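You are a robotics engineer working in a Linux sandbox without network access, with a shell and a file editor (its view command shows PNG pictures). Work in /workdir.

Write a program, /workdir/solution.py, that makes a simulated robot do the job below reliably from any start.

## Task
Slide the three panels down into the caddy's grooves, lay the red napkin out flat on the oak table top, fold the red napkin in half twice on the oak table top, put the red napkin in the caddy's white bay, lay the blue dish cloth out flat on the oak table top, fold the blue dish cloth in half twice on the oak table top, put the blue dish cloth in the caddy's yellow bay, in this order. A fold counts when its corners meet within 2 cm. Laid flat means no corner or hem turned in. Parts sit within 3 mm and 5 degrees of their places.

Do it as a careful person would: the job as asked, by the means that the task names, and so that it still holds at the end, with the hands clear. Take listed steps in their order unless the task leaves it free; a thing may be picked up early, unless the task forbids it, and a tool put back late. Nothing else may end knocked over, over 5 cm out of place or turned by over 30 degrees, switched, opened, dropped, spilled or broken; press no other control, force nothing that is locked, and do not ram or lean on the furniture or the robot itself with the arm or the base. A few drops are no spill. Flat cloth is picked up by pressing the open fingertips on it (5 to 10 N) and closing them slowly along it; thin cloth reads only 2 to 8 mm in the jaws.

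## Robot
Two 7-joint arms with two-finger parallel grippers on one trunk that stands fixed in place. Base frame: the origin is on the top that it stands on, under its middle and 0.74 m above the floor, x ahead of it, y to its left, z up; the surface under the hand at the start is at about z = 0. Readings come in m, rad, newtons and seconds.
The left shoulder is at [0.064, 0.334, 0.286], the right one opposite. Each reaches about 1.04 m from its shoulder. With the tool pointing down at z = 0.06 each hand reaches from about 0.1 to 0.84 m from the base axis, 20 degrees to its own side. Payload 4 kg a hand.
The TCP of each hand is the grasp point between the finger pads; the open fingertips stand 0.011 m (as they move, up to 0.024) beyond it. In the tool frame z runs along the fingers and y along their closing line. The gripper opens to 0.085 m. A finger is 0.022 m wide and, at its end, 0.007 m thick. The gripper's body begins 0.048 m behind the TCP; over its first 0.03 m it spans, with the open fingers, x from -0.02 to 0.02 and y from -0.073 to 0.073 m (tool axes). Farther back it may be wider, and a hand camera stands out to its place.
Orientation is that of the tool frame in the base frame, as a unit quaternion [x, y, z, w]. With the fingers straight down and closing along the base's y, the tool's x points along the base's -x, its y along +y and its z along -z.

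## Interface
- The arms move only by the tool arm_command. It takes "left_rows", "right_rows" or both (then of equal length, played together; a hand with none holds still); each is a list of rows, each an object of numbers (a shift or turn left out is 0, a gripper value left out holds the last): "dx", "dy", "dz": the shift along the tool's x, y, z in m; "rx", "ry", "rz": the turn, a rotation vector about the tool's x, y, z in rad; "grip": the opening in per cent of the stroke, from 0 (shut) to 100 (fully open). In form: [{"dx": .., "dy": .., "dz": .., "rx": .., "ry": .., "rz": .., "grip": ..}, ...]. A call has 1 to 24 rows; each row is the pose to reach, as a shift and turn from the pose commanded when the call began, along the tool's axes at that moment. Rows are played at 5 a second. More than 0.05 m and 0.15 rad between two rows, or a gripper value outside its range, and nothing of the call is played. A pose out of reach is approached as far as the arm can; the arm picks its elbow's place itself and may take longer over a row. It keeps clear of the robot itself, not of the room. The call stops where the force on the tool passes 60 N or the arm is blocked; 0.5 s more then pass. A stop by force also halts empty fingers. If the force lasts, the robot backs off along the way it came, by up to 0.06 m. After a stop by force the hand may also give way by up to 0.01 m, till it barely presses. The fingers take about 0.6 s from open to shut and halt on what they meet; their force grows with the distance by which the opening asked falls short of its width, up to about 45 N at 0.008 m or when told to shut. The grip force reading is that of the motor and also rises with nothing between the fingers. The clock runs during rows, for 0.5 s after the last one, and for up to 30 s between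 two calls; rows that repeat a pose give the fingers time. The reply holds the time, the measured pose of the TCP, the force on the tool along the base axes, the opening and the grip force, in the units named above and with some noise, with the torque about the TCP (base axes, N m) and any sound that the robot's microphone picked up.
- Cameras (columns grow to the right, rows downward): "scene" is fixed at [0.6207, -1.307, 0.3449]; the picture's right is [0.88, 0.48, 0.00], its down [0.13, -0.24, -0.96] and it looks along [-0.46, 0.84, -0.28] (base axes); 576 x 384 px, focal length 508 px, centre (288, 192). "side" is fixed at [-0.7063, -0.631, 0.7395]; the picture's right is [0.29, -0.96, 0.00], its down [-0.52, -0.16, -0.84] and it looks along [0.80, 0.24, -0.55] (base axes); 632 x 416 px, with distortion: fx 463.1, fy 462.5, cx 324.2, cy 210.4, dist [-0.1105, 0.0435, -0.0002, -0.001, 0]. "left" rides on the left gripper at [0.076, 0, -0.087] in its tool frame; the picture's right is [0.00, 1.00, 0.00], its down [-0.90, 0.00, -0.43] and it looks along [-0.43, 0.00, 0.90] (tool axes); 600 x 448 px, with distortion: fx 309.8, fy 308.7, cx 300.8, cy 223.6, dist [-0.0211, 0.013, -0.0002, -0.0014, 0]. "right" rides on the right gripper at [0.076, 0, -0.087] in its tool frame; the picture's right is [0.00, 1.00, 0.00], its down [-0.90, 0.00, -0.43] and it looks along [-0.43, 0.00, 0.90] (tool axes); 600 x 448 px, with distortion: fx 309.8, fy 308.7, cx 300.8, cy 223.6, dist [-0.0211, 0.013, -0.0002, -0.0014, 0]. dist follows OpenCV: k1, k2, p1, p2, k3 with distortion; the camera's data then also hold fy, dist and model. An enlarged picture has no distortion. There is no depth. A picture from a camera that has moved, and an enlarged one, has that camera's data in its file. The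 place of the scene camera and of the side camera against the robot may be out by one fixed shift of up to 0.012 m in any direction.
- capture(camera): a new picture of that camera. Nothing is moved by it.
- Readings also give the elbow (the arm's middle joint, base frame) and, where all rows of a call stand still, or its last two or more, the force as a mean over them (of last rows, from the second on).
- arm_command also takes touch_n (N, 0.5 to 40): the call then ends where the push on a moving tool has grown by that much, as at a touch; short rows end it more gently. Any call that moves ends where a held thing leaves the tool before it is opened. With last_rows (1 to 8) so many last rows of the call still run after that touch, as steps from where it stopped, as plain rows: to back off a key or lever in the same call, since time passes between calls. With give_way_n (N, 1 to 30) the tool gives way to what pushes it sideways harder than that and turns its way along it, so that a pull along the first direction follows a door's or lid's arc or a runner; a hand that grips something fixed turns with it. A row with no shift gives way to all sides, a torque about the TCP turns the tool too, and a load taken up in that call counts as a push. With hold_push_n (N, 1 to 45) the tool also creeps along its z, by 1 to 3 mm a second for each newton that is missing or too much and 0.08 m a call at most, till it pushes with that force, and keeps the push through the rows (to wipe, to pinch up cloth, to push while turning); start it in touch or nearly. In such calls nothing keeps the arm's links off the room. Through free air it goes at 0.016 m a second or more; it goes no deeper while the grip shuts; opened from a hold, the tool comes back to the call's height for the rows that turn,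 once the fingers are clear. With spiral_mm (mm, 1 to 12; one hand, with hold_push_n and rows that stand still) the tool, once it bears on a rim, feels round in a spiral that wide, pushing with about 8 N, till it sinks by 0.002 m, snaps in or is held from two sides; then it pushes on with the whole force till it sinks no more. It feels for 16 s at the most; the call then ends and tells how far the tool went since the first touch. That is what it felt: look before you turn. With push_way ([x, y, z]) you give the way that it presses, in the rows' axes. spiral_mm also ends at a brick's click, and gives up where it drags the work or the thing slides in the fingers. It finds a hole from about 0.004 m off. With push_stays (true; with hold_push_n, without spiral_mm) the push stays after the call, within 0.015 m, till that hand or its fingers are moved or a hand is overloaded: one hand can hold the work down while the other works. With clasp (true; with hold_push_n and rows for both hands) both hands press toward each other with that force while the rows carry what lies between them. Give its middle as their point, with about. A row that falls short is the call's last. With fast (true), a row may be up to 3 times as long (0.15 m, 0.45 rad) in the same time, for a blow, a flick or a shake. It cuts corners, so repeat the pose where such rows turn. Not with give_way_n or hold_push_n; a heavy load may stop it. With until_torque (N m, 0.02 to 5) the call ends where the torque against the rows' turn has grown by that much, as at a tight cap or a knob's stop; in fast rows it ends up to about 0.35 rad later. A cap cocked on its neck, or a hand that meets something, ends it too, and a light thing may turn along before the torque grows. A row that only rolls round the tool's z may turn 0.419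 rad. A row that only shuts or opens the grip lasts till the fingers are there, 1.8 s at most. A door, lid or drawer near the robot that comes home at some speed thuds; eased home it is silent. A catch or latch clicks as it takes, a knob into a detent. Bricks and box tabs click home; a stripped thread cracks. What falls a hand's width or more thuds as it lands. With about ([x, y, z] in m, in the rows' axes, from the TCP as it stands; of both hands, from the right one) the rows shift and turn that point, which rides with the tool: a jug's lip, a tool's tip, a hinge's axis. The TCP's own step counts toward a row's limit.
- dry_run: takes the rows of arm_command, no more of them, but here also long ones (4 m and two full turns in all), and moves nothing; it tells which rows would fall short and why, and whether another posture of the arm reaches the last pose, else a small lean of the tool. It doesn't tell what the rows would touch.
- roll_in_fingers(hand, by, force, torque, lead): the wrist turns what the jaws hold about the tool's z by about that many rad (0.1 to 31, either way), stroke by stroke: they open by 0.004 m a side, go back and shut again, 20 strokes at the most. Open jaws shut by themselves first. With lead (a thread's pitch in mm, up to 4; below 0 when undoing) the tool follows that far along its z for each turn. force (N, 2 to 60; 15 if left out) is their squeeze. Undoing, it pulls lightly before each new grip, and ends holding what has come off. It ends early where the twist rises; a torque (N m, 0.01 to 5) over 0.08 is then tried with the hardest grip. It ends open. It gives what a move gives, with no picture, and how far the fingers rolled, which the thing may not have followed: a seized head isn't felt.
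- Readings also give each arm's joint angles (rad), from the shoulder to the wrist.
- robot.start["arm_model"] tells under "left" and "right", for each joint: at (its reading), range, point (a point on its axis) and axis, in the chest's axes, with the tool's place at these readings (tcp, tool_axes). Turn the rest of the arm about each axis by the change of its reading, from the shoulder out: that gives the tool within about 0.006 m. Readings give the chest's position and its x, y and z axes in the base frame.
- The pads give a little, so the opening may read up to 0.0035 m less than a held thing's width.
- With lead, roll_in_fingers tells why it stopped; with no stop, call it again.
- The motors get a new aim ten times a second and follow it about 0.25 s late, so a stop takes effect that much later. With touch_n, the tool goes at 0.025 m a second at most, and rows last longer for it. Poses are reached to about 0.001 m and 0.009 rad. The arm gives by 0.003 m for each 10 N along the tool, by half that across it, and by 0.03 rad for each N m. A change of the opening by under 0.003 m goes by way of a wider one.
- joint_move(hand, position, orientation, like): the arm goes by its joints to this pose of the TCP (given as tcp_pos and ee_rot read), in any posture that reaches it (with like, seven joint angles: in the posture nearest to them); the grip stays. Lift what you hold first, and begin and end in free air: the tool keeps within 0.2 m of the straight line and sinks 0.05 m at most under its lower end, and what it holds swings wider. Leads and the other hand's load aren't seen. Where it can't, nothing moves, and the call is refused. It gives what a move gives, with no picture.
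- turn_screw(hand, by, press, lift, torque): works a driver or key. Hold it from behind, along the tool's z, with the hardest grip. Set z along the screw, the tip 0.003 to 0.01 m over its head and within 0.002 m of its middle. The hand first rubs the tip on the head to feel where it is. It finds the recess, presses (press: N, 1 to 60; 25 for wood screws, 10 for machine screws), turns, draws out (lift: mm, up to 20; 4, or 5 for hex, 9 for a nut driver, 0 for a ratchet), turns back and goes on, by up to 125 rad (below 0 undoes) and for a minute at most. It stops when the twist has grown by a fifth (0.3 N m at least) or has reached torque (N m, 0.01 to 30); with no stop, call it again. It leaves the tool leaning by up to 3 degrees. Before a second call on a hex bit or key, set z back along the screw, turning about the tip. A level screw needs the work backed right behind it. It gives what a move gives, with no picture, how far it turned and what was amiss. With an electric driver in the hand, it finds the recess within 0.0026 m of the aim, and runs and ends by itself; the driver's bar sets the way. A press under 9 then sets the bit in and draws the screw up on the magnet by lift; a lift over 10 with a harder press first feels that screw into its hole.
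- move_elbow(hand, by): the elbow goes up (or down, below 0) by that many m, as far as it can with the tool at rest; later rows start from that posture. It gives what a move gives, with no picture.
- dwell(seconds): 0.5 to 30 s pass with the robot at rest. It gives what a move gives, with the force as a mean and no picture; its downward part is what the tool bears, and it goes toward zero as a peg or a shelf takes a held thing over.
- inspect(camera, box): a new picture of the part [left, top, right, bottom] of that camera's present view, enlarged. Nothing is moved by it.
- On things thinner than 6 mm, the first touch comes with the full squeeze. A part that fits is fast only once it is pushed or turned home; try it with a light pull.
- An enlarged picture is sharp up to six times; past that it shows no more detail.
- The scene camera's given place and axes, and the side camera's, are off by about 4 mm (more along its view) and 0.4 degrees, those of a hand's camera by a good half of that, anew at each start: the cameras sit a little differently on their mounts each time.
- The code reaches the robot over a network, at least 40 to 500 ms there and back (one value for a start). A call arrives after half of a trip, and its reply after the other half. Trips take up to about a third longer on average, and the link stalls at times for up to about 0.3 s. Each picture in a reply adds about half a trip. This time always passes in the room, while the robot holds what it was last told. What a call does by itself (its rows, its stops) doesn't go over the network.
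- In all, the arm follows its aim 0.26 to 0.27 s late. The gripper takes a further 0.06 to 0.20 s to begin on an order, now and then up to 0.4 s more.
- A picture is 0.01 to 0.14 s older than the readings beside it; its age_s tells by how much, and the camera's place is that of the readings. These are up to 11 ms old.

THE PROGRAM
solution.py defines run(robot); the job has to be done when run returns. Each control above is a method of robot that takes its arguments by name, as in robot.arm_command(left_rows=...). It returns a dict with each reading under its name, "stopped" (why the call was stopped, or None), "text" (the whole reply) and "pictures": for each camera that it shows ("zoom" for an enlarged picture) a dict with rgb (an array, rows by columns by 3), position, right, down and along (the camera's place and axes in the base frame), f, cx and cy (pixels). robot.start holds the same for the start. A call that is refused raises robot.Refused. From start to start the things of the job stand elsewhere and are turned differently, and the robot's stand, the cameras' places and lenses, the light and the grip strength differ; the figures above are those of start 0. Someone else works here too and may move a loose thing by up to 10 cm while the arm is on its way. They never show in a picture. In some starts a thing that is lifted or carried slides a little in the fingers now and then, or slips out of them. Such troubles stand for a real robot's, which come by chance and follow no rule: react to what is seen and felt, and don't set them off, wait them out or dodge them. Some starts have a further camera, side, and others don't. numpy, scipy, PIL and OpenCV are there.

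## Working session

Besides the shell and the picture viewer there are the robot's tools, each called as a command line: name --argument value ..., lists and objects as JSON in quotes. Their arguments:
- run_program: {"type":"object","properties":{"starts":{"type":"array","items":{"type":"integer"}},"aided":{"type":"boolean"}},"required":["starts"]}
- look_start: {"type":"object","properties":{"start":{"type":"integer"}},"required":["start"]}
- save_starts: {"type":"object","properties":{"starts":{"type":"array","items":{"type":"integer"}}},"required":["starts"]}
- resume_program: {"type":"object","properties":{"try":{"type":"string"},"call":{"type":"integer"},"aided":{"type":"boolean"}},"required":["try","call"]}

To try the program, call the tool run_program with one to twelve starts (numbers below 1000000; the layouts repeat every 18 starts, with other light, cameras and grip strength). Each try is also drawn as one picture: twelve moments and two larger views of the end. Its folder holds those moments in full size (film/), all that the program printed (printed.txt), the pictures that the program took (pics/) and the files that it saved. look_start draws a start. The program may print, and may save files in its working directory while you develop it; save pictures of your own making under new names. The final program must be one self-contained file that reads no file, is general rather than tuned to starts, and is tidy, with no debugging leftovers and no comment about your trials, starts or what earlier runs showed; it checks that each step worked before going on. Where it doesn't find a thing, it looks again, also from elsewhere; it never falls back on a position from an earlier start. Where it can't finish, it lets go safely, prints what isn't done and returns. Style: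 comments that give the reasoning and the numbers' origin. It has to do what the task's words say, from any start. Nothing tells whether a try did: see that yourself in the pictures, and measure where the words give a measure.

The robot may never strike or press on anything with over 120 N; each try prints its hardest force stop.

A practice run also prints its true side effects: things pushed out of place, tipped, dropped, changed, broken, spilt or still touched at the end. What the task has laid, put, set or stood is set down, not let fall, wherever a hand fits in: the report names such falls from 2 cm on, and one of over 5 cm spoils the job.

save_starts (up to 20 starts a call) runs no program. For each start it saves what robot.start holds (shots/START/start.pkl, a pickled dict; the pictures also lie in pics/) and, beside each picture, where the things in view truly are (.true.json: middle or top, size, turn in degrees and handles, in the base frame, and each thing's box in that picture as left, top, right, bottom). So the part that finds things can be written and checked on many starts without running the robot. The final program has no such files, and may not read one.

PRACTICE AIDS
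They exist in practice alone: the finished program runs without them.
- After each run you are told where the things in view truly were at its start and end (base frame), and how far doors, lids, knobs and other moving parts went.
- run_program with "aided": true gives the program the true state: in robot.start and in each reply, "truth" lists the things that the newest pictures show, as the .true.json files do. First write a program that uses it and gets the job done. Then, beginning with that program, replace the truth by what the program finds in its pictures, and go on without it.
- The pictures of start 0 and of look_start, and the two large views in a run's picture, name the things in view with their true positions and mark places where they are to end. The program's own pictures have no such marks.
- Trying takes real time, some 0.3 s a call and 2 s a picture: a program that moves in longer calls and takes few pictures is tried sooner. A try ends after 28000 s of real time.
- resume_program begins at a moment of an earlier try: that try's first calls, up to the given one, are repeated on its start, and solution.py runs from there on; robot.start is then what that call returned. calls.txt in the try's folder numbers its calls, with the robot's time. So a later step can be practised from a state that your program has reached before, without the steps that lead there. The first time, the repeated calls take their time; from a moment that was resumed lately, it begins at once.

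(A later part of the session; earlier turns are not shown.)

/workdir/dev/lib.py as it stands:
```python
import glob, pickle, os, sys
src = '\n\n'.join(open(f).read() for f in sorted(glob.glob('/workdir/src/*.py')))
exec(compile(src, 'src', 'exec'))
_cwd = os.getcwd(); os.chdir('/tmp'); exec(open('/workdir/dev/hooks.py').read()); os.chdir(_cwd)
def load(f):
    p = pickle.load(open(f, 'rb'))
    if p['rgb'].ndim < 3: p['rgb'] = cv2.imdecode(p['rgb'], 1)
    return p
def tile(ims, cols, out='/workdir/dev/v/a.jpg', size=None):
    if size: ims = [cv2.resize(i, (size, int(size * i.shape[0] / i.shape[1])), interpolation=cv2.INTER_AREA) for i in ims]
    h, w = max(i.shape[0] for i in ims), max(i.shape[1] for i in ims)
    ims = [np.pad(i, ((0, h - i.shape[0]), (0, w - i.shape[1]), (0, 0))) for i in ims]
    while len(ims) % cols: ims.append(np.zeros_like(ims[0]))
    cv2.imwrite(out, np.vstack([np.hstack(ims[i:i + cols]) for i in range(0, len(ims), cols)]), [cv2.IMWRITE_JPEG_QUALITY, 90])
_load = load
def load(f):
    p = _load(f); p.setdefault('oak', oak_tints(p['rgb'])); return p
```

```bash
cd /workdir && cat src/a_core.py
```

```text
import re
from itertools import combinations, product

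import cv2
import numpy as np
from scipy.optimize import least_squares, minimize
from scipy.spatial.transform import Rotation

# ---------------------------------------------------------------------------------------------
# Geometry. Metres, radians and newtons, in the base frame.
# ---------------------------------------------------------------------------------------------

HANDS = ('left', 'right')
OTHER = {'left': 'right', 'right': 'left'}
SIDE = {'left': 1, 'right': -1}
BASE = {'left': np.array([0.06, 0.33]), 'right': np.array([0.06, -0.33])}    # the arms' first axes
SHOULDER_Z, UPPER_ARM, FOREARM, HAND = 0.286, 0.42, 0.314, 0.31              # from the arm model
CAMERA = np.array([0.076, 0.0, -0.087])      # the hand camera in the tool frame
TIP = 0.025                                  # TCP height at which half-shut fingertips touch the table
STROKE = 0.085
EMPTY = 0.0005                               # shut jaws read up to 0.3 mm, one layer of cloth 0.7 mm
WALL_X = 0.70                                # a wall stands behind the table's far edge
CRUISE = 0.17                                # TCP height that clears everything on the table
UPRIGHT = np.zeros(2)
X, Y = np.array([1.0, 0.0]), np.array([0.0, 1.0])
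WORK = np.array([0.41, 0.0])                 # the middle of the free oak that both hands reach


class Trouble(Exception):
    """A move did not go as planned; the step that asked for it lets go and looks again."""


class GiveUp(Exception):
    """A step has used up its attempts."""


def unit(v):
    v = np.asarray(v, float)
    return v / (np.linalg.norm(v) + 1e-12)


def norm(v):
    return float(np.linalg.norm(v))


def perp(v):
    return np.array([-v[1], v[0]])


def heading(v):
    return float(np.arctan2(v[1], v[0]))


def direction(angle):
    return np.array([np.cos(angle), np.sin(angle)])


def wrap(angle, period=2 * np.pi):
    return (angle + period / 2) % period - period / 2


def turned(v, angle):
    return np.cos(angle) * np.asarray(v) + np.sin(angle) * perp(v)


def at(xy, z):
    return np.array([xy[0], xy[1], z], float)


class Pose:
    """A hand's pose: TCP, yaw, lean and jaw opening (None holds the last one).

    At yaw 0 the jaws close along y and the camera is on the -x side. The lean is a level vector
    that points the way the wrist is tipped; its length is the angle from the vertical."""

    def __init__(self, p, yaw, lean=UPRIGHT, gap=None):
        self.p, self.yaw, self.lean, self.gap = np.array(p, float), yaw, np.array(lean, float), gap

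    @property
    def R(self):
        tip = Rotation.from_rotvec(at(perp(self.lean), 0)) * Rotation.from_rotvec([0, 0, self.yaw])
        return tip.as_matrix() @ np.diag([-1.0, 1.0, -1.0])

    @classmethod
    def from_axes(cls, p, R, gap=None):
        pose = cls(p, 0.0, unit(-R[:2, 2]) * np.arccos(np.clip(-R[2, 2], -1, 1)), gap)
        return pose.but(yaw=-Rotation.from_matrix(pose.R.T @ R).as_rotvec()[2])

    def but(self, xy=None, z=None, shift=(0, 0), rise=0.0, **changes):
        p = at(self.p if xy is None else xy, self.p[2] if z is None else z) + at(shift, rise)
        return Pose(**{'p': p, 'yaw': self.yaw, 'lean': self.lean, 'gap': self.gap, **changes})

    def toward(self, other, f):
        return Pose(self.p + f * (other.p - self.p), self.yaw + f * (other.yaw - self.yaw),
                    self.lean + f * (other.lean - self.lean), other.gap)


def finger_length(gap):
    """How far the fingertips stand beyond the TCP: they swing on 57 mm links, back by 13 mm when open."""
    return 0.0245 - 0.057 * (1 - np.sqrt(1 - (gap / 0.114 - 0.09) ** 2))


def fingertips(xy, height, yaw, lean=UPRIGHT, gap=None):
    """The pose that puts the fingertips over xy, that high above the table."""
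    pose = Pose(at(xy, height), yaw, lean, gap)
    return pose.but(p=pose.p - finger_length(gap or 0.0) * pose.R[:, 2])


def wrist(pose):
    return pose.p - HAND * pose.R[:, 2]


def elbow(hand, pose):
    """The arm carries its elbow up."""
    shoulder = at(BASE[hand], SHOULDER_Z)
    span, u = norm(wrist(pose) - shoulder), unit(wrist(pose) - shoulder)
    along = np.clip((UPPER_ARM ** 2 - FOREARM ** 2 + span ** 2) / (2 * span), -UPPER_ARM, UPPER_ARM)
    return shoulder + along * u + np.sqrt(UPPER_ARM ** 2 - along ** 2) * unit([0, 0, 1] - u[2] * u)


def bearing(hand, pose):
    return heading(wrist(pose)[:2] - BASE[hand])


def yaw_range(hand, pose):
    """The last joint has one turn of travel, which ends where the camera faces the arm's base."""
    return bearing(hand, pose) + 0.17, bearing(hand, pose) + 2 * np.pi - 0.17


def joint_angles(hand, pose):
    """The posture with the elbow up, exact for a hand that leans in the arm's plane."""
    upper, fore = elbow(hand, pose) - at(BASE[hand], SHOULDER_Z), wrist(pose) - elbow(hand, pose)
    turn = bearing(hand, pose)
    bends = [np.arccos(np.clip(unit(a) @ unit(b), -1, 1)) for a, b in ((upper, fore), (fore, pose.R[:, 2]))]
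    return [-SIDE[hand] * turn, np.arctan2(upper[:2] @ direction(turn), upper[2]), 0.0, bends[0], 0.0, bends[1],
            SIDE[hand] * (turn + np.pi - pose.yaw)]


def reachable(hand, pose, slack=0.0):
    """The elbow's range keeps the wrist 0.25 to 0.72 m from the shoulder, and the wrist bends by 2.04 rad at most."""
    low, high = yaw_range(hand, pose)
    far = max(wrist(pose)[0] + 0.06, (pose.p + pose.R @ CAMERA)[0] + 0.04)
    near = min(norm(p[:2] - BASE[hand]) for p in (pose.p, wrist(pose)))
    span = norm(wrist(pose) - at(BASE[hand], SHOULDER_Z))
    return (0.26 < span < 0.71 and near > 0.13 and far < WALL_X and low - slack <= pose.yaw <= high + slack
            and joint_angles(hand, pose)[5] < 2.02)


def ease(hand, pose):
    """How far the wrist is from the end of its reach, and from where the arm starts to twist."""
    return min(0.71 - norm(wrist(pose) - at(BASE[hand], SHOULDER_Z)), norm(wrist(pose)[:2] - BASE[hand]) - 0.25)


def round_base(hand, a, b):
    """Waypoints from a to b. A wide swing keeps 0.4 m from the arm's base: nearer in, the arm twists its elbow aside."""
    turn = bearing(hand, b) - bearing(hand, a)
    way = []
    for f in (0.1, 0.3, 0.5, 0.7, 0.9):
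        pose = a.toward(b, f)
        offset, least = wrist(pose)[:2] - BASE[hand], min(0.4, 0.45 * abs(turn)) * (1.0 if 0.2 < f < 0.8 else 0.85)
        way.append(pose if norm(offset) > least else pose.but(shift=least * direction(bearing(hand, a) + f * turn) - offset))
    return way + [b]


def yaws_for(hand, xy, closing, lean=UPRIGHT, z=TIP):
    """The yaws at which the hand can stand at xy with its jaws closing along the given line."""
    yaws = heading(closing) + np.pi / 2 + np.pi * np.arange(-3, 4)
    return [yaw for yaw in yaws if reachable(hand, Pose(at(xy, z), yaw, lean))]


# Spheres (x, y, z, radius; tool frame) round fingers, knuckles, wrist and camera housing.
HAND_BALLS = np.array([
    [0, 0.03, -0.005, 0.02], [0, -0.03, -0.005, 0.02], [0, 0.047, -0.06, 0.027], [0, -0.047, -0.06, 0.027],
    [0, 0, -0.1, 0.045], [0, 0, -0.15, 0.047], [0, 0, -0.2, 0.047], [0, 0, -0.25, 0.047], [0, 0, -0.31, 0.06],
    [0.078, 0, -0.095, 0.04], [0.055, 0.028, -0.165, 0.027], [0.055, -0.028, -0.165, 0.027]])


def arm_balls(hand, pose):
    """Spheres along a whole arm."""
    w, e, shoulder = wrist(pose), elbow(hand, pose), at(BASE[hand], SHOULDER_Z)
    t = np.linspace(0, 1, 7)[1:, None]
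    centres = np.vstack([pose.p + HAND_BALLS[:, :3] @ pose.R.T, w + (e - w) * t, e + (shoulder - e) * t])
    return centres, np.r_[HAND_BALLS[:, 3], [0.048] * 12]


def clearance(poses):
    """The least distance between the two arms. The robot's own guard leaves out the hand cameras."""
    (a, ra), (b, rb) = (arm_balls(hand, poses[hand]) for hand in HANDS)
    return (np.linalg.norm(a[:, None] - b[None], axis=2) - ra[:, None] - rb[None]).min()


# ---------------------------------------------------------------------------------------------
# Moving the arms
# ---------------------------------------------------------------------------------------------

# Well inside the table's edges, so that whatever still hangs from a finger would land on the table.
PARKED = {'left': Pose([0.40, 0.24, 0.3], 1.25 * np.pi, gap=STROKE),
          'right': Pose([0.42, -0.3, 0.3], 0.75 * np.pi, gap=STROKE)}
ASIDE = {'left': PARKED['left'].but(xy=(0.38, 0.46)), 'right': PARKED['right'].but(xy=(0.42, -0.46))}      # out of the other arm's way


def stand_aside(hand, yaw):
    return ASIDE[hand].but(yaw=np.clip(yaw, *yaw_range(hand, ASIDE[hand])), gap=None)


def drawing_apart(poses):
    """Stages that take the hands from each other and toward their own sides, each the best of a few short steps."""
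    def merit(stage):
        return min(clearance(stage), 0.08) + 0.25 * (stage['left'].p - stage['right'].p)[1]

    stages = [poses]
    while merit(stages[-1]) < 0.16 and len(stages) < 16:      # reached with 0.08 m of room and 0.32 m between the hands
        steps = [(hand, stages[-1][hand].but(shift=0.035 * direction(k * np.pi / 4))) for hand in HANDS for k in range(8)]
        stages.append(max(({**stages[-1], hand: pose} for hand, pose in steps if reachable(hand, pose, np.pi)), key=merit, default=poses))
    return stages


def crossings(start, end):
    """Orders in which two hands can get from start to end: at once, in turn, or with one or both stepping aside."""
    aside, swung = ({h: stand_aside(h, poses[h].yaw) for h in HANDS} for poses in (start, end))
    yield [end]
    for first, second in OTHER.items():
        yield [{first: end[first], second: start[second]}, end]
        yield [{first: start[first], second: aside[second]}, {first: end[first], second: swung[second]}, end]
        yield [aside, swung, {first: end[first], second: swung[second]}, end]


class Arms:
    """Turns waypoints in the base frame into arm_command rows and keeps the latest readings."""

    def __init__(self, robot):
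        self.robot, self.reading = robot, robot.start
        self.camera_error, self.oak = {}, {}

    def call(self, control, **arguments):
        try:
            reply = getattr(self.robot, control)(**arguments)
        except self.robot.Refused as refusal:
            raise Trouble('%s refused: %s' % (control, refusal))
        if 'left_tcp_pos' in reply:
            self.reading = reply
        dev_call(self, control, reply)  #DEV
        return reply

    def width(self, hand):
        return self.reading[hand + '_gripper_width']

    def holding(self):
        return [hand for hand in HANDS if self.width(hand) > EMPTY and self.reading[hand + '_grip_force'] > 5]

    def force(self, hand):
        return np.array(self.reading.get(hand + '_mean force', self.reading[hand + '_ft_force']), float)

    def frame(self, hand):
        return np.array(self.reading[hand + '_tcp_pos'], float), Rotation.from_quat(self.reading[hand + '_ee_rot']).as_matrix()

    def pose(self, hand):
        pose = Pose.from_axes(*self.frame(hand))
        # The last joint's reading tells which of the yaws a full turn apart this one is.
        rough = bearing(hand, pose) + np.pi - SIDE[hand] * self.reading[hand + '_joint angles'][6]
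        return pose.but(yaw=rough + wrap(pose.yaw - rough))

    def tips(self, hand):
        p, R = self.frame(hand)
        return p + finger_length(self.width(hand)) * R[:, 2]

    def poses(self):
        return {hand: self.pose(hand) for hand in HANDS}

    @staticmethod
    def rows_between(start, ways, step):
        """Cuts waypoints (a pose or a list for each hand) into rows within the 0.05 m, 0.15 rad limit."""
        ways = {hand: way if isinstance(way, list) else [way] for hand, way in ways.items()}
        rows, now = [], start
        for k in range(max(map(len, ways.values()))):
            goal = {hand: way[min(k, len(way) - 1)] for hand, way in ways.items()}
            count = max(max(norm(g.p - now[h].p) / step, np.hypot(g.yaw - now[h].yaw, norm(g.lean - now[h].lean)) / 0.13)
                        for h, g in goal.items())
            count = max(1, int(np.ceil(count)))
            rows += [{h: now[h].toward(g, i / count) for h, g in goal.items()} for i in range(1, count + 1)]
            now = goal
        return rows

    def move(self, ways, step=0.04, **options):
        """Plays the waypoints at `step` metres a row (5 rows a second). Returns True if a touch ended it."""
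        rows = self.rows_between(self.poses(), ways, step)
        if min(clearance({**self.poses(), **row}) for row in rows) < min(0.005, clearance(self.poses()) - 0.003):
            raise Trouble('the arms would meet')
        while rows:
            part = rows[:int(np.ceil(len(rows) / np.ceil(len(rows) / 24)))]
            holding = self.holding()
            commands = {hand + '_rows': [self.row(hand, row[hand]) for row in part] for hand in ways}
            stopped = self.call('arm_command', **commands, **options)['stopped']
            off = max(norm(self.pose(hand).p - part[-1][hand].p) for hand in ways)
            if stopped and 'as much as was asked' in stopped:
                return True
            if stopped and 'left the tool' in stopped and set(holding) <= set(self.holding()):
                # A loop of cloth has only given way to fewer layers: go on from that row.
                rows = rows[int(re.search(r'\d+', stopped)[0]) - 1:]
                rows = self.rows_between(self.poses(), rows[0], step) + rows[1:]
            elif stopped or (off > (0.015 if len(part) == len(rows) else 0.05) and 'hold_push_n' not in options):
                raise Trouble(stopped or 'a hand fell short')
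            else:
                rows = rows[len(part):]
        return False

    def row(self, hand, pose):
        p, R = self.frame(hand)
        values = np.r_[R.T @ (pose.p - p), Rotation.from_matrix(R.T @ pose.R).as_rotvec()]
        row = dict(zip(('dx', 'dy', 'dz', 'rx', 'ry', 'rz'), map(float, values)))
        if pose.gap is not None:
            row['grip'] = float(np.clip(100 * pose.gap / STROKE, 0, 100))
        return row

    def travel(self, goals):
        """Takes the hands up, across and to their goals, in the shortest of the orders that keep the arms apart."""
        now = self.poses()
        up = {h: now[h].but(z=max(now[h].p[2], CRUISE)) for h in HANDS}
        over = {**up, **{h: g.but(z=max(g.p[2], CRUISE)) for h, g in goals.items()}}
        lift = [up] * any(now[h].p[2] < CRUISE - 0.005 for h in HANDS)
        sink = [{**over, **goals}] * any(g.p[2] < CRUISE for g in goals.values())
        room, options = min(0.03, min(map(clearance, [up, over] + sink)) - 0.003), []
        for parting in (lambda poses: [poses], drawing_apart):      # hands side by side part first, and come together last
            (*leaving, start), (*arriving, end) = parting(up), parting(over)
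            for plan in crossings(start, end):
                stages = lift + (leaving + [start])[1:]
                for a, b in zip([start] + plan, plan):
                    swings = any(abs(bearing(h, b[h]) - bearing(h, a[h])) > 0.5 for h in HANDS)
                    stages += [dict(zip(HANDS, pair)) for pair in zip(*(round_base(h, a[h], b[h]) for h in HANDS))] if swings else [b]
                ways = {h: [stage[h] for stage in stages + arriving[::-1] + sink] for h in HANDS}
                rows = self.rows_between(now, ways, 0.045)
                options.append((max(0.0, room - min(map(clearance, rows))), len(rows), ways))
                if len(plan) == 1 and not options[-1][0]:
                    break
            shortfall, _, ways = min(options, key=lambda option: option[:2])
            if not shortfall:
                break
        self.move(ways, step=0.045)

    def untwist(self, hand, pose):
        """The arm picks its elbow's place itself. If that has wandered aside, goes to the pose with the elbow up."""
        angles = self.reading[hand + '_joint angles']
        if abs(angles[2]) > 1.5 or norm(self.reading[hand + '_elbow'] - elbow(hand, self.pose(hand))) > 0.12:
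            say('UNTWIST', hand, angles)  #DEV
            self.call('joint_move', hand=hand, position=pose.p.tolist(), orientation=Rotation.from_matrix(pose.R).as_quat().tolist(),
                      like=[float(angle) for angle in joint_angles(hand, pose)])
            say('UNTWISTED', self.reading[hand + '_joint angles'])  #DEV

    def park(self):
        """Takes the empty hands up and aside, also from a posture in which plain rows fall short."""
        try:
            self.travel({hand: PARKED[hand].but(gap=None) for hand in HANDS})
        except Trouble as trouble:
            say('PARK', trouble)  #DEV
        for hand in HANDS:
            self.untwist(hand, PARKED[hand])

    def picture(self, camera, box=None):
        if box is None:
            picture = self.call('capture', camera=camera)['pictures'][camera]
        else:
            picture = self.call('inspect', camera=camera, box=[int(v) for v in box])['pictures']['zoom']
        # A camera's first picture is a wide one; a later close-up may show too little oak to go by.
        own = oak_tints(picture['rgb'])
        first = self.oak.setdefault(camera, own)
        oak = (first[0], first[1], max(first[2], own[2]))      # the exposure adapts from picture to picture
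        return corrected({**picture, 'oak': oak}, self.camera_error.get(camera, np.zeros(6)))

    def look_down(self, hand, xy, height, yaw):
        """A picture from above xy, or as near to there as the arm gets. The frame's upper part is clear of the fingers."""
        gap = None if hand in self.holding() else STROKE
        views = (Pose(at(xy + pull * unit(PARKED[hand].p[:2] - xy), height), yaw + turn, 0.2 * direction(yaw + turn), gap)
                 for pull in np.arange(0, 0.6, 0.02) for turn in np.pi * np.array([0, 1, -1, 0.5, -0.5]))
        pose = next(pose for pose in (view.but(p=view.p - view.R @ CAMERA) for view in views) if reachable(hand, pose))
        self.travel({hand: pose, OTHER[hand]: PARKED[OTHER[hand]]})
        self.untwist(hand, pose)
        self.untwist(OTHER[hand], PARKED[OTHER[hand]])
        self.move({hand: pose})      # one row at rest, so that picture and readings agree
        return self.picture(hand, [122, 0, 478, 266])

    def bear(self, hand, way, push, step=0.04):
        """Plays the waypoints while the tool keeps up that push straight down."""
        self.move({hand: way}, step, hold_push_n=push, push_way=(-self.frame(hand)[1][2]).tolist())
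```

```bash
cd /workdir && diff dev/e_cloth_023.py src/e_cloth.py; ls; ls tries 2>/dev/null | tail -30
```

```text
6a7
> CORNER_PINCH, INSET = 0.04, 0.017      # that at a corner, and how far in from the tip; a wider one jams on the bunch it gathers
14a16,28
> def rumpled(view, dye, outward):
>     """Whether a twice folded cloth is in disorder at its open corner, which points `outward`.
> 
>     The outline shows only the layer that reaches farthest. One that stops short, curls up or is tucked
>     in casts a shadow inside it: there the light changes by over 3 % a millimetre, on smooth cloth by 1 to 2 %."""
>     pixels = np.argwhere(dye)[:, ::-1].astype(np.int32)
>     corner = max(view.place(cv2.boxPoints(cv2.minAreaRect(pixels))), key=lambda p: p @ outward)
>     hull = cv2.fillConvexPoly(np.zeros_like(dye), cv2.convexHull(pixels), 1)
>     inside = (cv2.distanceTransform(hull, cv2.DIST_L2, 5) > 9) & (cv2.distanceTransform(dye, cv2.DIST_L2, 5) > 4)
>     shaded = view.place(np.argwhere(inside & (view.shading(1.0) > 0.03))[:, ::-1])
>     return (np.linalg.norm(shaded - corner, axis=1) < 0.055).sum() > 25
> 
> 
24,25c38,42
<     if short.max() < CLOTH / 2 + 0.012 and short.min() > CLOTH / 2 - 0.015 and quad.bulge < 0.008 and np.abs(quad.missing).max() < 0.015:
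<         return 1 if long.min() > CLOTH - 0.012 else 2 if long.max() < CLOTH / 2 + 0.018 else None
---
>     if short.max() < CLOTH / 2 + 0.01 and short.min() > CLOTH / 2 - 0.015 and quad.bulge < 0.008 and np.abs(quad.missing).max() < 0.012:
>         if long.min() > CLOTH - 0.012:
>             return 1
>         if long.max() < CLOTH / 2 + 0.01 and not rumpled(cloth.view, cloth.dye, -X - Y):
>             return 2
35a53
>         self.accepted = False        # whether it was seen to lie neatly in its bay
37c55,56
<         self.widest, self.stalls, self.lifts, self.was_wide = 0.0, 0, 0, False
---
>         self.widest, self.was_wide = 0.0, False
>         self.stalls, self.lifts, self.hooks = 0, 0, 0
54a74,75
>                     if self.hooks == 6:
>                         raise GiveUp('it stays caught on a finger')
66c87
<         """Whether the dye shows just beyond the shut fingers, against two parts of the table 0.45 m apart."""
---
>         """Whether the dye shows just beyond the fingers, against two parts of the table 0.45 m apart."""
68,71c89,92
<             self.arms.travel({**PARKED, hand: PARKED[hand].but(z=0.36, yaw=yaw, gap=0.0)})
<             picture = self.arms.picture(hand, [220, 190, 380, 310])
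<             show(picture, 'hook')  #DEV
<             if dye_mask(picture['rgb'], picture['oak'], self.colour).mean() < 0.1:
---
>             self.arms.travel({**PARKED, hand: PARKED[hand].but(z=0.36, yaw=yaw, gap=0.025)})
>             picture = self.arms.picture(hand, [200, 170, 400, 320])
>             show(picture, 'hook'); say('hook share', hand, dye_mask(picture['rgb'], picture['oak'], self.colour).mean())  #DEV
>             if dye_mask(picture['rgb'], picture['oak'], self.colour).mean() < 0.02:
77,86c98,119
<         arms, side = self.arms, SIDE[hand] * Y
<         pin, caught = fingertips(WORK, 0, np.pi, -0.3 * side, 0.0), fingertips(WORK + 0.1 * side, 0.03, np.pi, 0.6 * side, 0.0)
<         arms.travel({hand: Pose(at(WORK - 0.2 * side, 0.38), np.pi), OTHER[hand]: ASIDE[OTHER[hand]]})
<         arms.move({hand: caught})
<         arms.move({OTHER[hand]: [pin.but(shift=-0.1 * side, z=CRUISE), pin.but(rise=0.04)]})
<         self.touch_down({OTHER[hand]: pin})
<         arms.move({OTHER[hand]: [arms.pose(OTHER[hand])] * 5}, hold_push_n=30, push_stays=True)
<         arms.move({hand: caught.but(shift=0.14 * side, rise=0.22, gap=0.03)}, step=0.01, touch_n=35)
<         state(arms, 'pulled')  #DEV
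<         arms.move({hand: arms.pose(hand).toward(caught, 0.7).but(gap=None)})      # slack, so that nothing snaps back
---
>         arms, other, side = self.arms, OTHER[hand], SIDE[hand] * Y
>         self.hooks += 1
>         caught = fingertips(WORK + 0.07 * side, 0.04, np.pi + SIDE[hand] * np.pi / 2, 0.7 * side, 0.025)
>         pin = fingertips(WORK, 0, np.pi - SIDE[hand] * np.pi / 2, gap=0.01)
>         arms.travel({hand: caught.but(shift=-0.2 * side, rise=0.2), other: ASIDE[other]})
>         arms.move({hand: caught}, step=0.03)
>         arms.move({other: [pin.but(shift=-0.1 * side, z=CRUISE), pin.but(rise=0.04)]})
>         self.touch_down({other: pin})
>         arms.move({other: [arms.pose(other)] * 5}, hold_push_n=30, push_stays=True)
>         peek(arms, at(WORK + 0.03 * side, 0.03), 0.12, 'zpin')  #DEV
>         for pull in (12, 20, 28, 36):
>             stuck = arms.move({hand: arms.pose(hand).but(p=caught.p - 0.09 * caught.R[:, 2])}, step=0.004, touch_n=pull)
>             state(arms, 'pulled %s' % stuck); show(arms.picture(hand, [200, 170, 400, 320]), 'zpull')  #DEV
>             if not stuck:
>                 break
>             now = arms.pose(hand)
>             arms.move({hand: [now.but(yaw=now.yaw + turn) for turn in (0.7, -0.7, 0)]})
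>             state(arms, 'rolled')  #DEV
>         else:
>             arms.move({hand: caught})      # slack, so that nothing snaps back
>         arms.move({other: [arms.pose(other)] * 8}, hold_push_n=1)
>         self.let_go(HANDS)
236,237c269,270
<             choices = [[fingertips(tip.p + self.inset * tip.inward, 0, yaw, gap=self.gap) for yaw in yaws_for(hand, tip.p + self.inset * tip.inward, tip.inward)]
<                        for hand, tip in zip(HANDS, (left, right))]
---
>             choices = [[fingertips(tip.p + INSET * tip.inward, 0, yaw, gap=CORNER_PINCH)
>                         for yaw in yaws_for(hand, tip.p + INSET * tip.inward, tip.inward)] for hand, tip in zip(HANDS, (left, right))]
250d282
<         self.gap, self.inset = ((0.05, 0.021), (0.04, 0.017))[DEV['rng'].integers(2)]; DEV['tag'] = DEV.get('tag', '') + 'AB'[self.gap < 0.045]  #DEV
261a294
>         state(arms, 'taut')  #DEV
352c385,387
<                     return {h: fingertips(centre + turned(arm[h], turn), z, yaw[h] + turn, splay * turned(out[h], turn) + lean, gap) for h in HANDS}
---
>                     slack = 0.001 * bool(splay and z)      # the tent has drawn the fold line tight
>                     return {h: fingertips(centre + turned(arm[h] - slack * out[h], turn), z, yaw[h] + turn,
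>                                           splay * turned(out[h], turn) + lean, gap) for h in HANDS}
386c421
<         plans = [self.plan_fold(quad, Y, (0.018, 0.042), 0.26, way)] if self.folds else \
---
>         plans = [self.plan_fold(quad, Y, (0.015, 0.042), 0.26, way)] if self.folds else \
428a464,470
>         for _ in range(2):      # four layers read 2.7 to 8 mm; jaws that stay farther apart have jammed on a buckle, which a higher tent draws out
>             if arms.width('right') > 0.0085:
>                 now = arms.poses()
>                 arms.move({'right': [fingertips(arms.tips('right'), arms.tips('right')[2], now['right'].yaw, now['right'].lean, gap)
>                                      for gap in (0.018, 0.028, 0.028, 0.028)],
>                            'left': [now['left'].but(rise=rise) for rise in (0, 0, 0.004, 0.008)]})
>                 self.shut({'right': grips['right'].but(gap=0.028)})
433a476,479
>         state(arms, 'taken')  #DEV
>         if not 0.0022 < arms.width('right') < 0.0085:
>             self.folds = -1
>             raise Trouble('the inner layers are not held')
443,444c489,490
<             yaw = np.pi + wrap(self.panels.caddy.yaw, np.pi)
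<             way, front = perp(direction(yaw)), -direction(yaw)
---
>             yaw = wrap(self.panels.caddy.yaw, np.pi)
>             way, front = -perp(direction(yaw)), -direction(yaw)
449,450c495,496
<         arms.travel({'right': bay_pose(-0.035, 0.2), 'left': PARKED['left']})
<         arms.move({'right': [bay_pose(-0.035, 0.2)] * 2})
---
>         arms.travel({'right': bay_pose(-0.08, 0.2), 'left': PARKED['left']})
>         arms.move({'right': [bay_pose(-0.08, 0.2)] * 2})
455c501
<             arms.travel({'right': bay_pose(-0.035, 0.2)})
---
>             arms.travel({'right': bay_pose(-0.08, 0.2)})
457,459c503,505
<         # The hem hangs 117 mm below the fingertips. It goes toward the wall only when it is below the rim,
<         # and lands there; the hand then comes down at 45 degrees.
<         path = ((-0.035, 0.136), (-0.068, 0.132), (-0.068, 0.12), (0.024, 0.025), (0.036, 0.014))
---
>         # The hem hangs 105 to 125 mm below the fingertips. It lands next to the wall with the hand
>         # already under way, so that no corner is tucked; the hand then comes down at 45 degrees.
>         path = ((-0.08, 0.14), (-0.07, 0.118), (0.026, 0.025), (0.04, 0.014))
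462c508
<         arms.move({'right': [bay_pose(*path[-1]).but(gap=gap) for gap in (0.015, 0.028, 0.028)] + [bay_pose(0.058, z) for z in (0.04, 0.15)]}, step=0.02)
---
>         arms.move({'right': [bay_pose(*path[-1]).but(gap=gap) for gap in (0.015, 0.028, 0.028)] + [bay_pose(0.06, z) for z in (0.04, 0.15)]}, step=0.02)
478c524,526
<         return extent < 0.103 and CLOTH / 2 - 0.018 < min(sides) and max(sides) < CLOTH / 2 + 0.02
---
>         stripes = 0.018 if self.colour == 'red' else 0.036      # white stripes may lie along one of its edges, or the dish cloth's along two
>         return (extent < 0.103 and CLOTH / 2 - stripes < min(sides) and max(sides) < CLOTH / 2 + 0.018
>                 and (self.accepted or not rumpled(view, dye, Y - X)))
482c530,531
<         if self.place is not WORK and self.is_put_away():
---
>         self.accepted = self.place is not WORK and self.is_put_away()
>         if self.accepted:
486c535
<         self.folds = folds if folds is not None and folds <= self.folds + 1 else -1
---
>         self.folds, spoilt = (folds, False) if folds is not None and folds <= self.folds + 1 else (-1, self.folds >= 0)
489c538,541
<         if self.folds < 0:
---
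>         if spoilt and cloth.area < 0.7 * CLOTH ** 2:      # lifted by two corners, it would stay folded
>             DEV['tag'] = 'drag'  #DEV
>             self.drag_out(cloth)
>         elif self.folds < 0:
502c554
<         for _ in range(80):
---
>         for _ in range(150):
dev
pics
runs
shots
solution.py
src
start0
```

```bash
cd /workdir && cat dev/t34.py; cat dev/t36.py; cat dev/hooks.py; ls runs | tail -30 | tr '\n' ' '; ls runs/*026* | head
```

```text
exec(open('/workdir/dev/lib.py').read())
ims=[]; seen=set()
fs=sorted(glob.glob('/workdir/runs/02[34]_start*/p*bay.pkl'))
if len(sys.argv)>1: fs=sorted(glob.glob('/workdir/runs/%s_start*/p*bay.pkl'%sys.argv[1]))
for f in fs:
    p=load(f); col='red' if 'red' in os.path.basename(f) else 'blue'
    c=(p['position']-p['along']*(p['position'][2]-0.013)/p['along'][2])[:2]
    view=TopView(p,p['position'][:2],0.16,FLOOR+0.005)
    dye=opened(view.redrawn(dye_mask(p['rgb'],p['oak'],col)),2)
    pts=view.place(np.argwhere(dye)[:,::-1])
    key=(f[:30],col,tuple(np.round(pts.mean(0)*300)))
    if key in seen: continue
    seen.add(key)
    hull=cv2.fillConvexPoly(np.zeros_like(dye),cv2.convexHull(np.argwhere(dye)[:,::-1].astype(np.int32)),1)
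    depth=cv2.distanceTransform(hull,cv2.DIST_L2,5); inner=cv2.distanceTransform(dye,cv2.DIST_L2,5)
    shade=np.log(cv2.GaussianBlur(view.rgb.max(2).astype(np.float32),(0,0),1.0)+8)
    slope=np.hypot(cv2.Sobel(shade,cv2.CV_32F,1,0),cv2.Sobel(shade,cv2.CV_32F,0,1))/8
    d=np.array([1,1]) if '023_' in f else np.array([-1,1])
    box=cv2.boxPoints(cv2.minAreaRect((pts*1000).astype(np.float32)))/1000; corner=box[np.argmax(box@d)]
    rows,cols=np.mgrid[:view.size,:view.size]; near=np.linalg.norm(view.place(np.stack([cols,rows],-1))-corner,axis=2)<0.055
    m=near&(depth>9)&(inner>4)
    v=np.sort(slope[m])[::-1]; score=v[min(25,len(v)-1)] if len(v) else 0
    miss=np.linalg.norm(pts-corner,axis=1).min()
    im=np.clip(view.rgb*1.5,0,255).astype(np.uint8)[:,:,::-1].copy(); im[m&(slope>0.02)]=(0,255,0)
    u=view.pixel(pts.mean(0)).astype(int); im=np.pad(im,((100,100),(100,100),(0,0)))[u[1]:u[1]+200,u[0]:u[0]+200]; im=cv2.resize(im,(330,330))
    cv2.putText(im,'%s:%s %.0f m%.0f'%(f[23:26].strip('/'),os.path.basename(f)[1:4],score*1e3,miss*1e3),(3,20),0,0.7,(0,255,255),2); ims.append(im)
tile(ims,6)
exec(open('/workdir/dev/lib.py').read())
ims=[]
for key in sys.argv[1:]:
    s,k=key.split(':')
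    f=glob.glob('/workdir/runs/*_start%s/p%s_*.pkl'%(s,k))[-1]
    p=load(f); col='red' if 'red' in os.path.basename(f) else 'blue'
    if 'bay' in f:
        view=TopView(p,p['position'][:2],0.16,FLOOR+0.005); d=np.array([1,1]) if '023_' in f else np.array([-1,1]); z=FLOOR+0.005
    else:
        view=TopView(p,WORK,0.15); d=np.array([-1,-1]); z=0.002
    dye=opened(view.redrawn(dye_mask(p['rgb'],p['oak'],col)),2)
    pts=view.place(np.argwhere(dye)[:,::-1])
    box=cv2.boxPoints(cv2.minAreaRect((pts*1000).astype(np.float32)))/1000; corner=box[np.argmax(box@d)]
    v=TopView(p,corner-0.022*d,0.04,z,0.0002)
    im=v.rgb.astype(np.float32); g=im.max(2); m=np.median(g[dye_mask(v.rgb,p['oak'],col)])
    im=np.clip((im/m)**1.6*170,0,255).astype(np.uint8)[:,:,::-1].copy()
    cv2.line(im,(10,385),(110,385),(0,255,255),2); cv2.putText(im,key,(3,20),0,0.7,(0,255,255),2); ims.append(im)
tile(ims,4)

import time, pickle, traceback
LOG = open('log.txt', 'w'); DEV = dict(rng=np.random.default_rng(), n=0, k=0, t0=time.time(), truth=None, clock=0)
def f3(v): return np.round(np.asarray(v, float), 3).tolist()
def say(*a): print('#%d t=%.0f' % (DEV['n'], DEV['clock']), *a, file=LOG, flush=True)
def dev_call(arms, control, r):
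    DEV['n'] += 1; DEV['clock'] = arms.reading['clock']
    if r.get('truth'): DEV['truth'] = r['truth']
    extra = [l for l in r['text'].splitlines() if not l.startswith(('clock', 'left_', 'right_', 'chest', 'left joints', 'right joints', 'taken', 'truth')) and 'as much as was asked' not in l and 'of its own' not in l and 'stops so far' not in l]
    if extra: say([e[:200] for e in extra])
def state(arms, txt=''):
    say(txt, 'real=%.0f' % (time.time() - DEV['t0']), ' | '.join('%s %s w%.4f F%s j%.1f' % (h[0], f3(arms.pose(h).p), arms.width(h), np.round(arms.force(h), 1).tolist(), arms.reading[h + '_joint angles'][2]) for h in HANDS))
def keep(pic, name, raw=True):
    DEV['k'] += 1
    if raw:
        q = dict(pic); q['rgb'] = cv2.imencode('.png', pic['rgb'])[1]; q['truth'] = DEV['truth']
        pickle.dump(q, open('p%03d_%s.pkl' % (DEV['k'], name), 'wb'))
    return 'x%03d_%s.jpg' % (DEV['k'], name)
def show(pic, name, raw=False):
    cv2.imwrite(keep(pic, name, raw), pic['rgb'][:, :, ::-1])
def draw(cl, marks=(), txt=''):
    im = cl.view.rgb.copy(); px = lambda p: tuple(np.round(cl.view.pixel(p)).astype(int).tolist())
    if cl.area:
        for t in cl.tips(): cv2.putText(im, '%.1f' % t.quality, px(t.p - 0.012 * t.inward), 0, 0.4, (0, 255, 0), 1)
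        q = cl.quad()
        if q is not None:
            for c, m in zip(q.corners, q.missing):
                cv2.circle(im, px(c), 2, (255, 255, 0), -1); cv2.putText(im, '%.0f' % (1000 * m), px(c + 0.03 * unit(cl.centre - c)), 0, 0.5, (255, 255, 0), 1)
            txt = ' '.join('%.0f' % (1000 * s) for s in q.sides) + ' b%.0f ' % (1000 * q.bulge) + txt
        for p, d, w in marks:
            for sgn in (1, -1):
                f = p + sgn * d * w / 2
                cv2.line(im, px(f - 0.011 * perp(d)), px(f + 0.011 * perp(d)), (0, 255, 255), 2)
    cv2.putText(im, 'A%.0f %s' % (cl.area * 1e4, txt), (5, im.shape[0] - 10), 0, 0.7, (255, 255, 255), 2)
    cv2.imwrite(cl.name, im[:, :, ::-1])
def start_id(robot):
    T = [(0.3864, -0.5839), (0.3881, -0.4924), (0.4156, -0.6272), (0.4261, -0.46), (0.4894, -0.5042), (0.4327, -0.4873), (0.4948, -0.5669), (0.4672, -0.5176), (0.4114, -0.6301), (0.4568, -0.5859), (0.4342, -0.589), (0.4111, -0.4734), (0.4644, -0.5921), (0.4607, -0.6277), (0.4963, -0.5318), (0.4828, -0.577), (0.3738, -0.4907), (0.4478, -0.5532)]
    return int(np.argmin(np.linalg.norm(np.array(T) - robot.start['right_tcp_pos'][:2], axis=1)))
def peek(arms, P3, half, name, cam='scene'):
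    pic = arms.robot.start['pictures'].get(cam)
    if cam in HANDS:
        p, R = arms.frame(cam)
        pic = dict(position=p + R @ CAMERA, right=R @ [0, 1, 0], down=R @ [-0.903, 0, -0.43], along=R @ [-0.43, 0, 0.903], f=309.8, cx=300.8, cy=223.6, rgb=np.zeros((448, 600)))
    u, v = project(pic, P3); r = pic['f'] * half / norm(np.asarray(P3) - pic['position']); H, Wd = pic['rgb'].shape[:2]
    box = [np.clip(u - r, 0, Wd - 20), np.clip(v - 0.75 * r, 0, H - 20), np.clip(u + r, 20, Wd), np.clip(v + 0.75 * r, 20, H)]
    z = arms.picture(cam, box)
    if cam in HANDS: z = dict(rgb=z['rgb'][::-1, ::-1])
    show(z, name)
def true_panel(arms, tag, xy=None):
    arms.call('capture', camera='scene'); p, R = arms.frame('right'); p = p if xy is None else at(xy, 0.04)
    T = [t for t in DEV['truth'] or [] if t['name'] == 'caddy panel']; C = [t for t in DEV['truth'] or [] if t['name'] == 'linen caddy']
    if not T: return say(tag, 'no truth')
    t = min(T, key=lambda t: norm(np.array(t['centre']) - p)); u = direction(arms.pose('right').yaw); d = np.array(t['centre']) - p
    say('TRUE', tag, 'along %.1f across %.1f dz %.1f' % (1e3 * d[:2] @ u, 1e3 * d[:2] @ perp(u), 1e3 * d[2]), t['yaw'], t['tilt'], t['foot_top_z'], C and (C[0]['centre'][:2], C[0]['yaw']))
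def dev_carry(job): pass
def dev_fallen(job, pictures, middle, axes, share, grips):
    ims = []; g = min(grips, key=lambda g: g[0]) if grips else None
    for pic in pictures:
        im = pic['rgb'].copy(); C = project(pic, middle + PANEL_CORNERS @ axes.T)
        cv2.polylines(im, [cv2.convexHull(C.astype(np.int32))], True, (255, 0, 255), 1)
        if g is not None:
            for u in project(pic, g[2].p + gripper_points(g[2].gap)[:40] @ g[2].R.T): cv2.circle(im, tuple(u.astype(int).tolist()), 1, (0, 255, 255), -1)
        ims.append(im)
    show(dict(rgb=np.hstack(ims)), 'fallen')
    T = [t for t in DEV['truth'] or [] if t['name'] == 'caddy panel']; t = min(T, key=lambda t: norm(t['centre'] - middle), default=None)
    say('FALLEN', f3(middle), 'normal', np.round(axes[:, 1], 2), 'up', np.round(axes[:, 2], 2), 'share %.2f' % share, 'cost', g and (round(g[0], 2), round(g[1], 4), g[3], g[4]), 'true', t and (t['centre'], t['tilt']))
def report(cl, job):
    q = cl.quad(); mm = lambda v: ' '.join('%.0f' % (1000 * g) for g in v)
    say('RESULT', cl.name[1:-4], 'folds', job.folds, 'A%.0f' % (cl.area * 1e4), '' if q is None else 's %s m %s b %s g%.0f' % (mm(q.sides), mm(q.missing), mm(q.blunt), 1e3 * q.bulge))

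def dev_guard(trouble=None):
    if trouble is not None:
        DEV.setdefault('troubles', []).append(str(trouble)[:25]); T = DEV['troubles']
        if len(T) >= 4 and len(set(T[-4:])) == 1 and 'missed' not in T[-1] and 'slipped' not in T[-1]: raise GiveUp('same trouble')
    if time.time() - DEV['t0'] > DEV.get('limit', 1e9): raise GiveUp('time')
023_start82 023_start83 024_start84 024_start85 024_start86 024_start87 024_start88 024_start89 024_start90 024_start91 024_start92 024_start93 024_start94 024_start95 025_start0 025_start1 025_start2 025_start3 026_start100 026_start101 026_start102 026_start103 026_start104 026_start105 026_start106 026_start107 026_start96 026_start97 026_start98 026_start99 runs/026_start100:
calls.txt
film
film.png
log.txt
p001_look.pkl
p002_look.pkl
p003_look.pkl
p004_look.pkl
p005_look.pkl
```

```bash
cd /workdir && cat src/b_see.py
```

```text
# ---------------------------------------------------------------------------------------------
# Pictures
# ---------------------------------------------------------------------------------------------

def project(picture, points):
    """Base-frame points to pixels, with (0, 0) at the middle of the first pixel."""
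    rays = np.asarray(points, float) - picture['position']
    depth = np.maximum(rays @ picture['along'], 1e-3)
    x, y = rays @ picture['right'] / depth, rays @ picture['down'] / depth
    if picture.get('dist') is not None:
        k1, k2, p1, p2, k3 = picture['dist']
        r2 = np.minimum(x * x + y * y, 3.0)
        gain = 1 + r2 * (k1 + r2 * (k2 + r2 * k3))
        x, y = x * gain + 2 * p1 * x * y + p2 * (r2 + 2 * x * x), y * gain + p1 * (r2 + 2 * y * y) + 2 * p2 * x * y
    return np.stack([picture['cx'] + picture['f'] * x, picture['cy'] + picture.get('fy', picture['f']) * y], -1) - 0.5


def disc(radius):
    return cv2.getStructuringElement(cv2.MORPH_ELLIPSE, (2 * radius + 1, 2 * radius + 1))


def opened(mask, radius):
    return cv2.morphologyEx(mask.astype(np.uint8), cv2.MORPH_OPEN, disc(radius))


class TopView:
    """A picture redrawn as a true-to-scale map of a level plane: up is +x, left is +y."""

    def __init__(self, picture, centre, half, z=0.002, scale=0.001):
        self.centre, self.scale, self.size = np.array(centre[:2], float), scale, int(2 * half / scale)
        rows, columns = np.mgrid[:self.size, :self.size]
        xy = self.place(np.stack([columns, rows], -1))
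        uv = project(picture, np.dstack([xy, np.full(rows.shape, z)])).astype(np.float32)
        height, width = picture['rgb'].shape[:2]
        self.seen = (uv[..., 0] > 1) & (uv[..., 0] < width - 2) & (uv[..., 1] > 1) & (uv[..., 1] < height - 2)
        self.uv, self.rgb = uv, cv2.remap(picture['rgb'], uv, None, cv2.INTER_LINEAR)

    def redrawn(self, mask):
        return cv2.remap(mask.astype(np.uint8), self.uv, None, cv2.INTER_NEAREST)

    def place(self, pixel):
        return self.centre - (np.asarray(pixel, float)[..., ::-1] - (self.size - 1) / 2) * self.scale

    def pixel(self, place):
        return ((self.centre - np.asarray(place)[..., :2]) / self.scale + (self.size - 1) / 2)[..., ::-1]

    def sample(self, image, place):
        uv = np.clip(np.round(self.pixel(place)).astype(int), 0, self.size - 1)
        return image[uv[..., 1], uv[..., 0]]

    def shading(self, blur):
        """By what share the brightness changes from one pixel to the next."""
        shade = np.log(cv2.GaussianBlur(self.rgb.max(2).astype(np.float32), (0, 0), blur) + 8)
        return np.hypot(cv2.Sobel(shade, cv2.CV_32F, 1, 0), cv2.Sobel(shade, cv2.CV_32F, 0, 1)) / 8


def tints(rgb, oak=(0, 0, 1)):
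    """log(R/G), log(G/B) and brightness. Taken against the oak's, they are free of light and colour cast."""
    smooth = cv2.GaussianBlur(rgb.astype(np.float32), (0, 0), 0.8) + 4
    return (np.log(smooth[..., 0] / smooth[..., 1]) - oak[0], np.log(smooth[..., 1] / smooth[..., 2]) - oak[1],
            smooth.mean(2) / oak[2])


def oak_tints(rgb, seen=True):
    rg, gb, light = tints(rgb)
    oak = seen & (gb > 0.36) & (gb < 1.0) & (rg > 0.12) & (rg < 0.75)
    return [np.median(v[oak]) for v in (rg, gb, light)] if oak.sum() > 200 else [0.43, 0.6, 110]


def dye_mask(rgb, oak, colour):
    rg, gb, _ = tints(rgb, oak)
    return ((rg - gb > 0.45) & (rg > 0.15)) if colour == 'red' else ((gb < -0.65) & (rg < -0.4))


class Tip:
    """A point of a cloth's outline. Quality, 0 to 1, tells how much it looks like a true corner."""

    def __init__(self, p, inward, quality):
        self.p, self.inward, self.quality = p, inward, quality


class Quad:
    """Four straight lines fitted to an outline, and how the outline departs from them."""

    def __init__(self, outline):
        box = cv2.boxPoints(cv2.minAreaRect((outline * 1000).astype(np.float32))).astype(float) / 1000
        box = box[np.argsort([heading(p - box.mean(0)) for p in box])]
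        normals, offsets, self.bulge = [], [], 0.0
        for a, b in zip(box, np.roll(box, -1, 0)):
            u, length = unit(b - a), norm(b - a)
            along, depth = (outline - a) @ u, (outline - a) @ perp(u)
            side = (np.abs(along / length - 0.5) < 0.35) & (depth < 0.4 * min(norm(box[1] - box[0]), norm(box[2] - box[1])))
            if side.sum() < 10:
                raise ValueError('not four-sided')
            along, depth = along[side], depth[side]
            weight = np.ones(len(along))
            for _ in range(8):      # reweighting lets a turned-in corner drop out of the fit
                slope, level = np.polyfit(along, depth, 1, w=weight)
                error = depth - level - slope * along
                weight = 1 / (1 + (error / 0.003) ** 2)
            self.bulge = max(self.bulge, np.abs(error[np.abs(along / length - 0.5) < 0.22]).max(initial=0))
            normals.append(perp(unit(u + slope * perp(u))))
            offsets.append(normals[-1] @ (a + level * perp(u)))
        self.corners = np.array([np.linalg.solve([normals[i - 1], normals[i]], [offsets[i - 1], offsets[i]]) for i in range(4)])
        self.inward = np.array([unit(normals[i - 1] + normals[i]) for i in range(4)])
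        self.skew = max(abs(normals[i - 1] @ normals[i]) for i in range(4))
        # How far the cloth stops short of each corner, measured along the diagonal.
        depths = [(outline - c) @ d for c, d in zip(self.corners, self.inward)]
        self.missing = np.array([depth.min() for depth in depths])
        # The width of each corner's last 3 mm: 6 mm and some blur for a right angle, far more for a turned-in one.
        self.blunt = np.array([np.ptp(outline[depth < depth.min() + 0.003] @ perp(d)) for depth, d in zip(depths, self.inward)])
        self.edges = np.roll(self.corners, -1, 0) - self.corners
        self.sides = np.linalg.norm(self.edges, axis=1)
        self.centre = self.corners.mean(0)

    def axis(self, way):
        """The quad's axis nearest to `way`, with its extent along and across that axis."""
        axes = [(self.edges[i] - self.edges[i + 2]) / 2 for i in range(2)]
        along, across = sorted(axes, key=lambda a: -abs(unit(a) @ way))
        return unit(along) * np.sign(along @ way), norm(along), norm(across)


class Cloth:
    """The red or the blue cloth, with its white stripes, as it lies in a top view. Area 0: not seen."""

    def __init__(self, view, colour):
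        self.view, self.area = view, 0.0
        oak = oak_tints(view.rgb, view.seen)
        _, gb, light = tints(view.rgb, oak)
        dyed = opened(dye_mask(view.rgb, oak, colour) & view.seen, 1)
        # White counts only within a stripe's width (18 mm) of the dye.
        near = cv2.dilate(opened(dyed, 2), disc(round(0.018 / view.scale))) > 0
        white = near & view.seen & (gb < -0.22) & (light > 0.45)
        both = cv2.morphologyEx((dyed | white).astype(np.uint8), cv2.MORPH_CLOSE, disc(1))
        both = cv2.morphologyEx(both, cv2.MORPH_OPEN, np.ones((2, 2), np.uint8), anchor=(0, 0)) | dyed
        contours = cv2.findContours(both, cv2.RETR_EXTERNAL, cv2.CHAIN_APPROX_NONE)[0]
        contour = max(contours, key=cv2.contourArea, default=None)
        if contour is None or cv2.contourArea(contour) * view.scale ** 2 < 0.002:
            return
        self.mask = cv2.drawContours(np.zeros_like(both), [contour], -1, 1, -1)
        self.dye, self.white = opened(dyed, 2) & self.mask, white & (dyed == 0) & (self.mask > 0)
        self.area = self.mask.sum() * view.scale ** 2
        self.depth = cv2.distanceTransform(self.mask, cv2.DIST_L2, 5) * view.scale
        self.cut_off = bool((np.pad(cv2.dilate(self.mask, disc(2)), 1, 'edge') > 0)[~np.pad(view.seen, 1)].any())
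        self.points = view.place(np.argwhere(self.mask[::4, ::4])[:, ::-1] * 4)
        self.centre = self.points.mean(0)
        ring = view.place(np.vstack([contour[:, 0], contour[:1, 0]]))
        run = np.r_[0, np.cumsum(np.linalg.norm(np.diff(ring, axis=0), axis=1))]
        self.outline = np.stack([np.interp(np.arange(0, run[-1], 0.001), run, ring[:, k]) for k in range(2)], 1)
        if self.bends(8).sum() < 0:
            self.outline = self.outline[::-1]      # counter-clockwise, a point each millimetre

    def bends(self, reach):
        """The outline's turning angle at each point, between chords of `reach` millimetres."""
        a, b = self.outline - np.roll(self.outline, reach, 0), np.roll(self.outline, -reach, 0) - self.outline
        return np.arctan2(a[:, 0] * b[:, 1] - a[:, 1] * b[:, 0], (a * b).sum(1))

    def creases(self):
        """0 to 1 for each pixel: the shading that a flap's edge, a pleat or a bunch leaves on the dye."""
        plain = (self.depth > 0.005) & (cv2.dilate(self.white.astype(np.uint8), disc(5)) == 0)
        return np.clip((self.view.shading(1.5) - 0.006) / 0.01, 0, 1) * plain

    def stripe_normals(self):
        """For each of the points a complex number that lies across the stripe there, and is 0 away from stripes."""
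        stripes = cv2.GaussianBlur(self.white.astype(np.float32), (0, 0), 3)
        slope = cv2.Sobel(stripes, cv2.CV_32F, 0, 1) + 1j * cv2.Sobel(stripes, cv2.CV_32F, 1, 0)
        return self.view.sample(slope * (self.depth > 0.008), self.points)

    def tips(self):
        """The outline's points. A true corner is a smooth right angle with the stripes along one side."""
        middle, wide = self.bends(22), self.bends(45)
        creases = self.view.sample(self.creases(), self.points)
        slope = self.stripe_normals()
        count, taken, tips = len(wide), [], []
        for i in np.argsort(-(middle + wide)):
            if middle[i] + wide[i] < 1.2 or any(abs(wrap(i - j, count)) < 45 for j in taken):
                continue
            p = self.outline[i]
            inward = unit(unit(self.outline[(i + 40) % count] - p) + unit(self.outline[i - 40] - p))
            distance = np.linalg.norm(self.points - p, axis=1)
            close = slope[distance < 0.11]
            # Fourth powers make both sides of a right angle alike: 1 if the stripes run along one of them.
            aligned = -np.real((close ** 4).sum() * np.exp(-4j * heading(inward))) / ((np.abs(close) ** 4).sum() + 1e-6)
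            quality = np.exp(-((wide[i] - 1.5) / 0.6) ** 2 - creases[distance < 0.07].mean() / 0.15)
            taken.append(i)
            tips.append(Tip(p, inward, quality * (0.7 + 0.3 * aligned)))
        return tips

    def quad(self):
        """The fitted quad, or None if the cloth is nothing like a rectangle."""
        try:
            quad = Quad(self.outline)
        except (ValueError, np.linalg.LinAlgError):
            return None
        return quad if quad.skew < 0.35 and quad.bulge < 0.03 else None
```

```bash
cd /workdir && python3 dev/t34.py 026 && ls runs/026_start*/p*bay.pkl
```

```text
runs/026_start102/p035_redbay.pkl
runs/026_start102/p057_bluebay.pkl
runs/026_start102/p059_redbay.pkl
runs/026_start103/p073_redbay.pkl
runs/026_start104/p027_redbay.pkl
runs/026_start105/p059_redbay.pkl
runs/026_start98/p042_redbay.pkl
runs/026_start99/p025_redbay.pkl
runs/026_start99/p060_bluebay.pkl
runs/026_start99/p062_redbay.pkl
```

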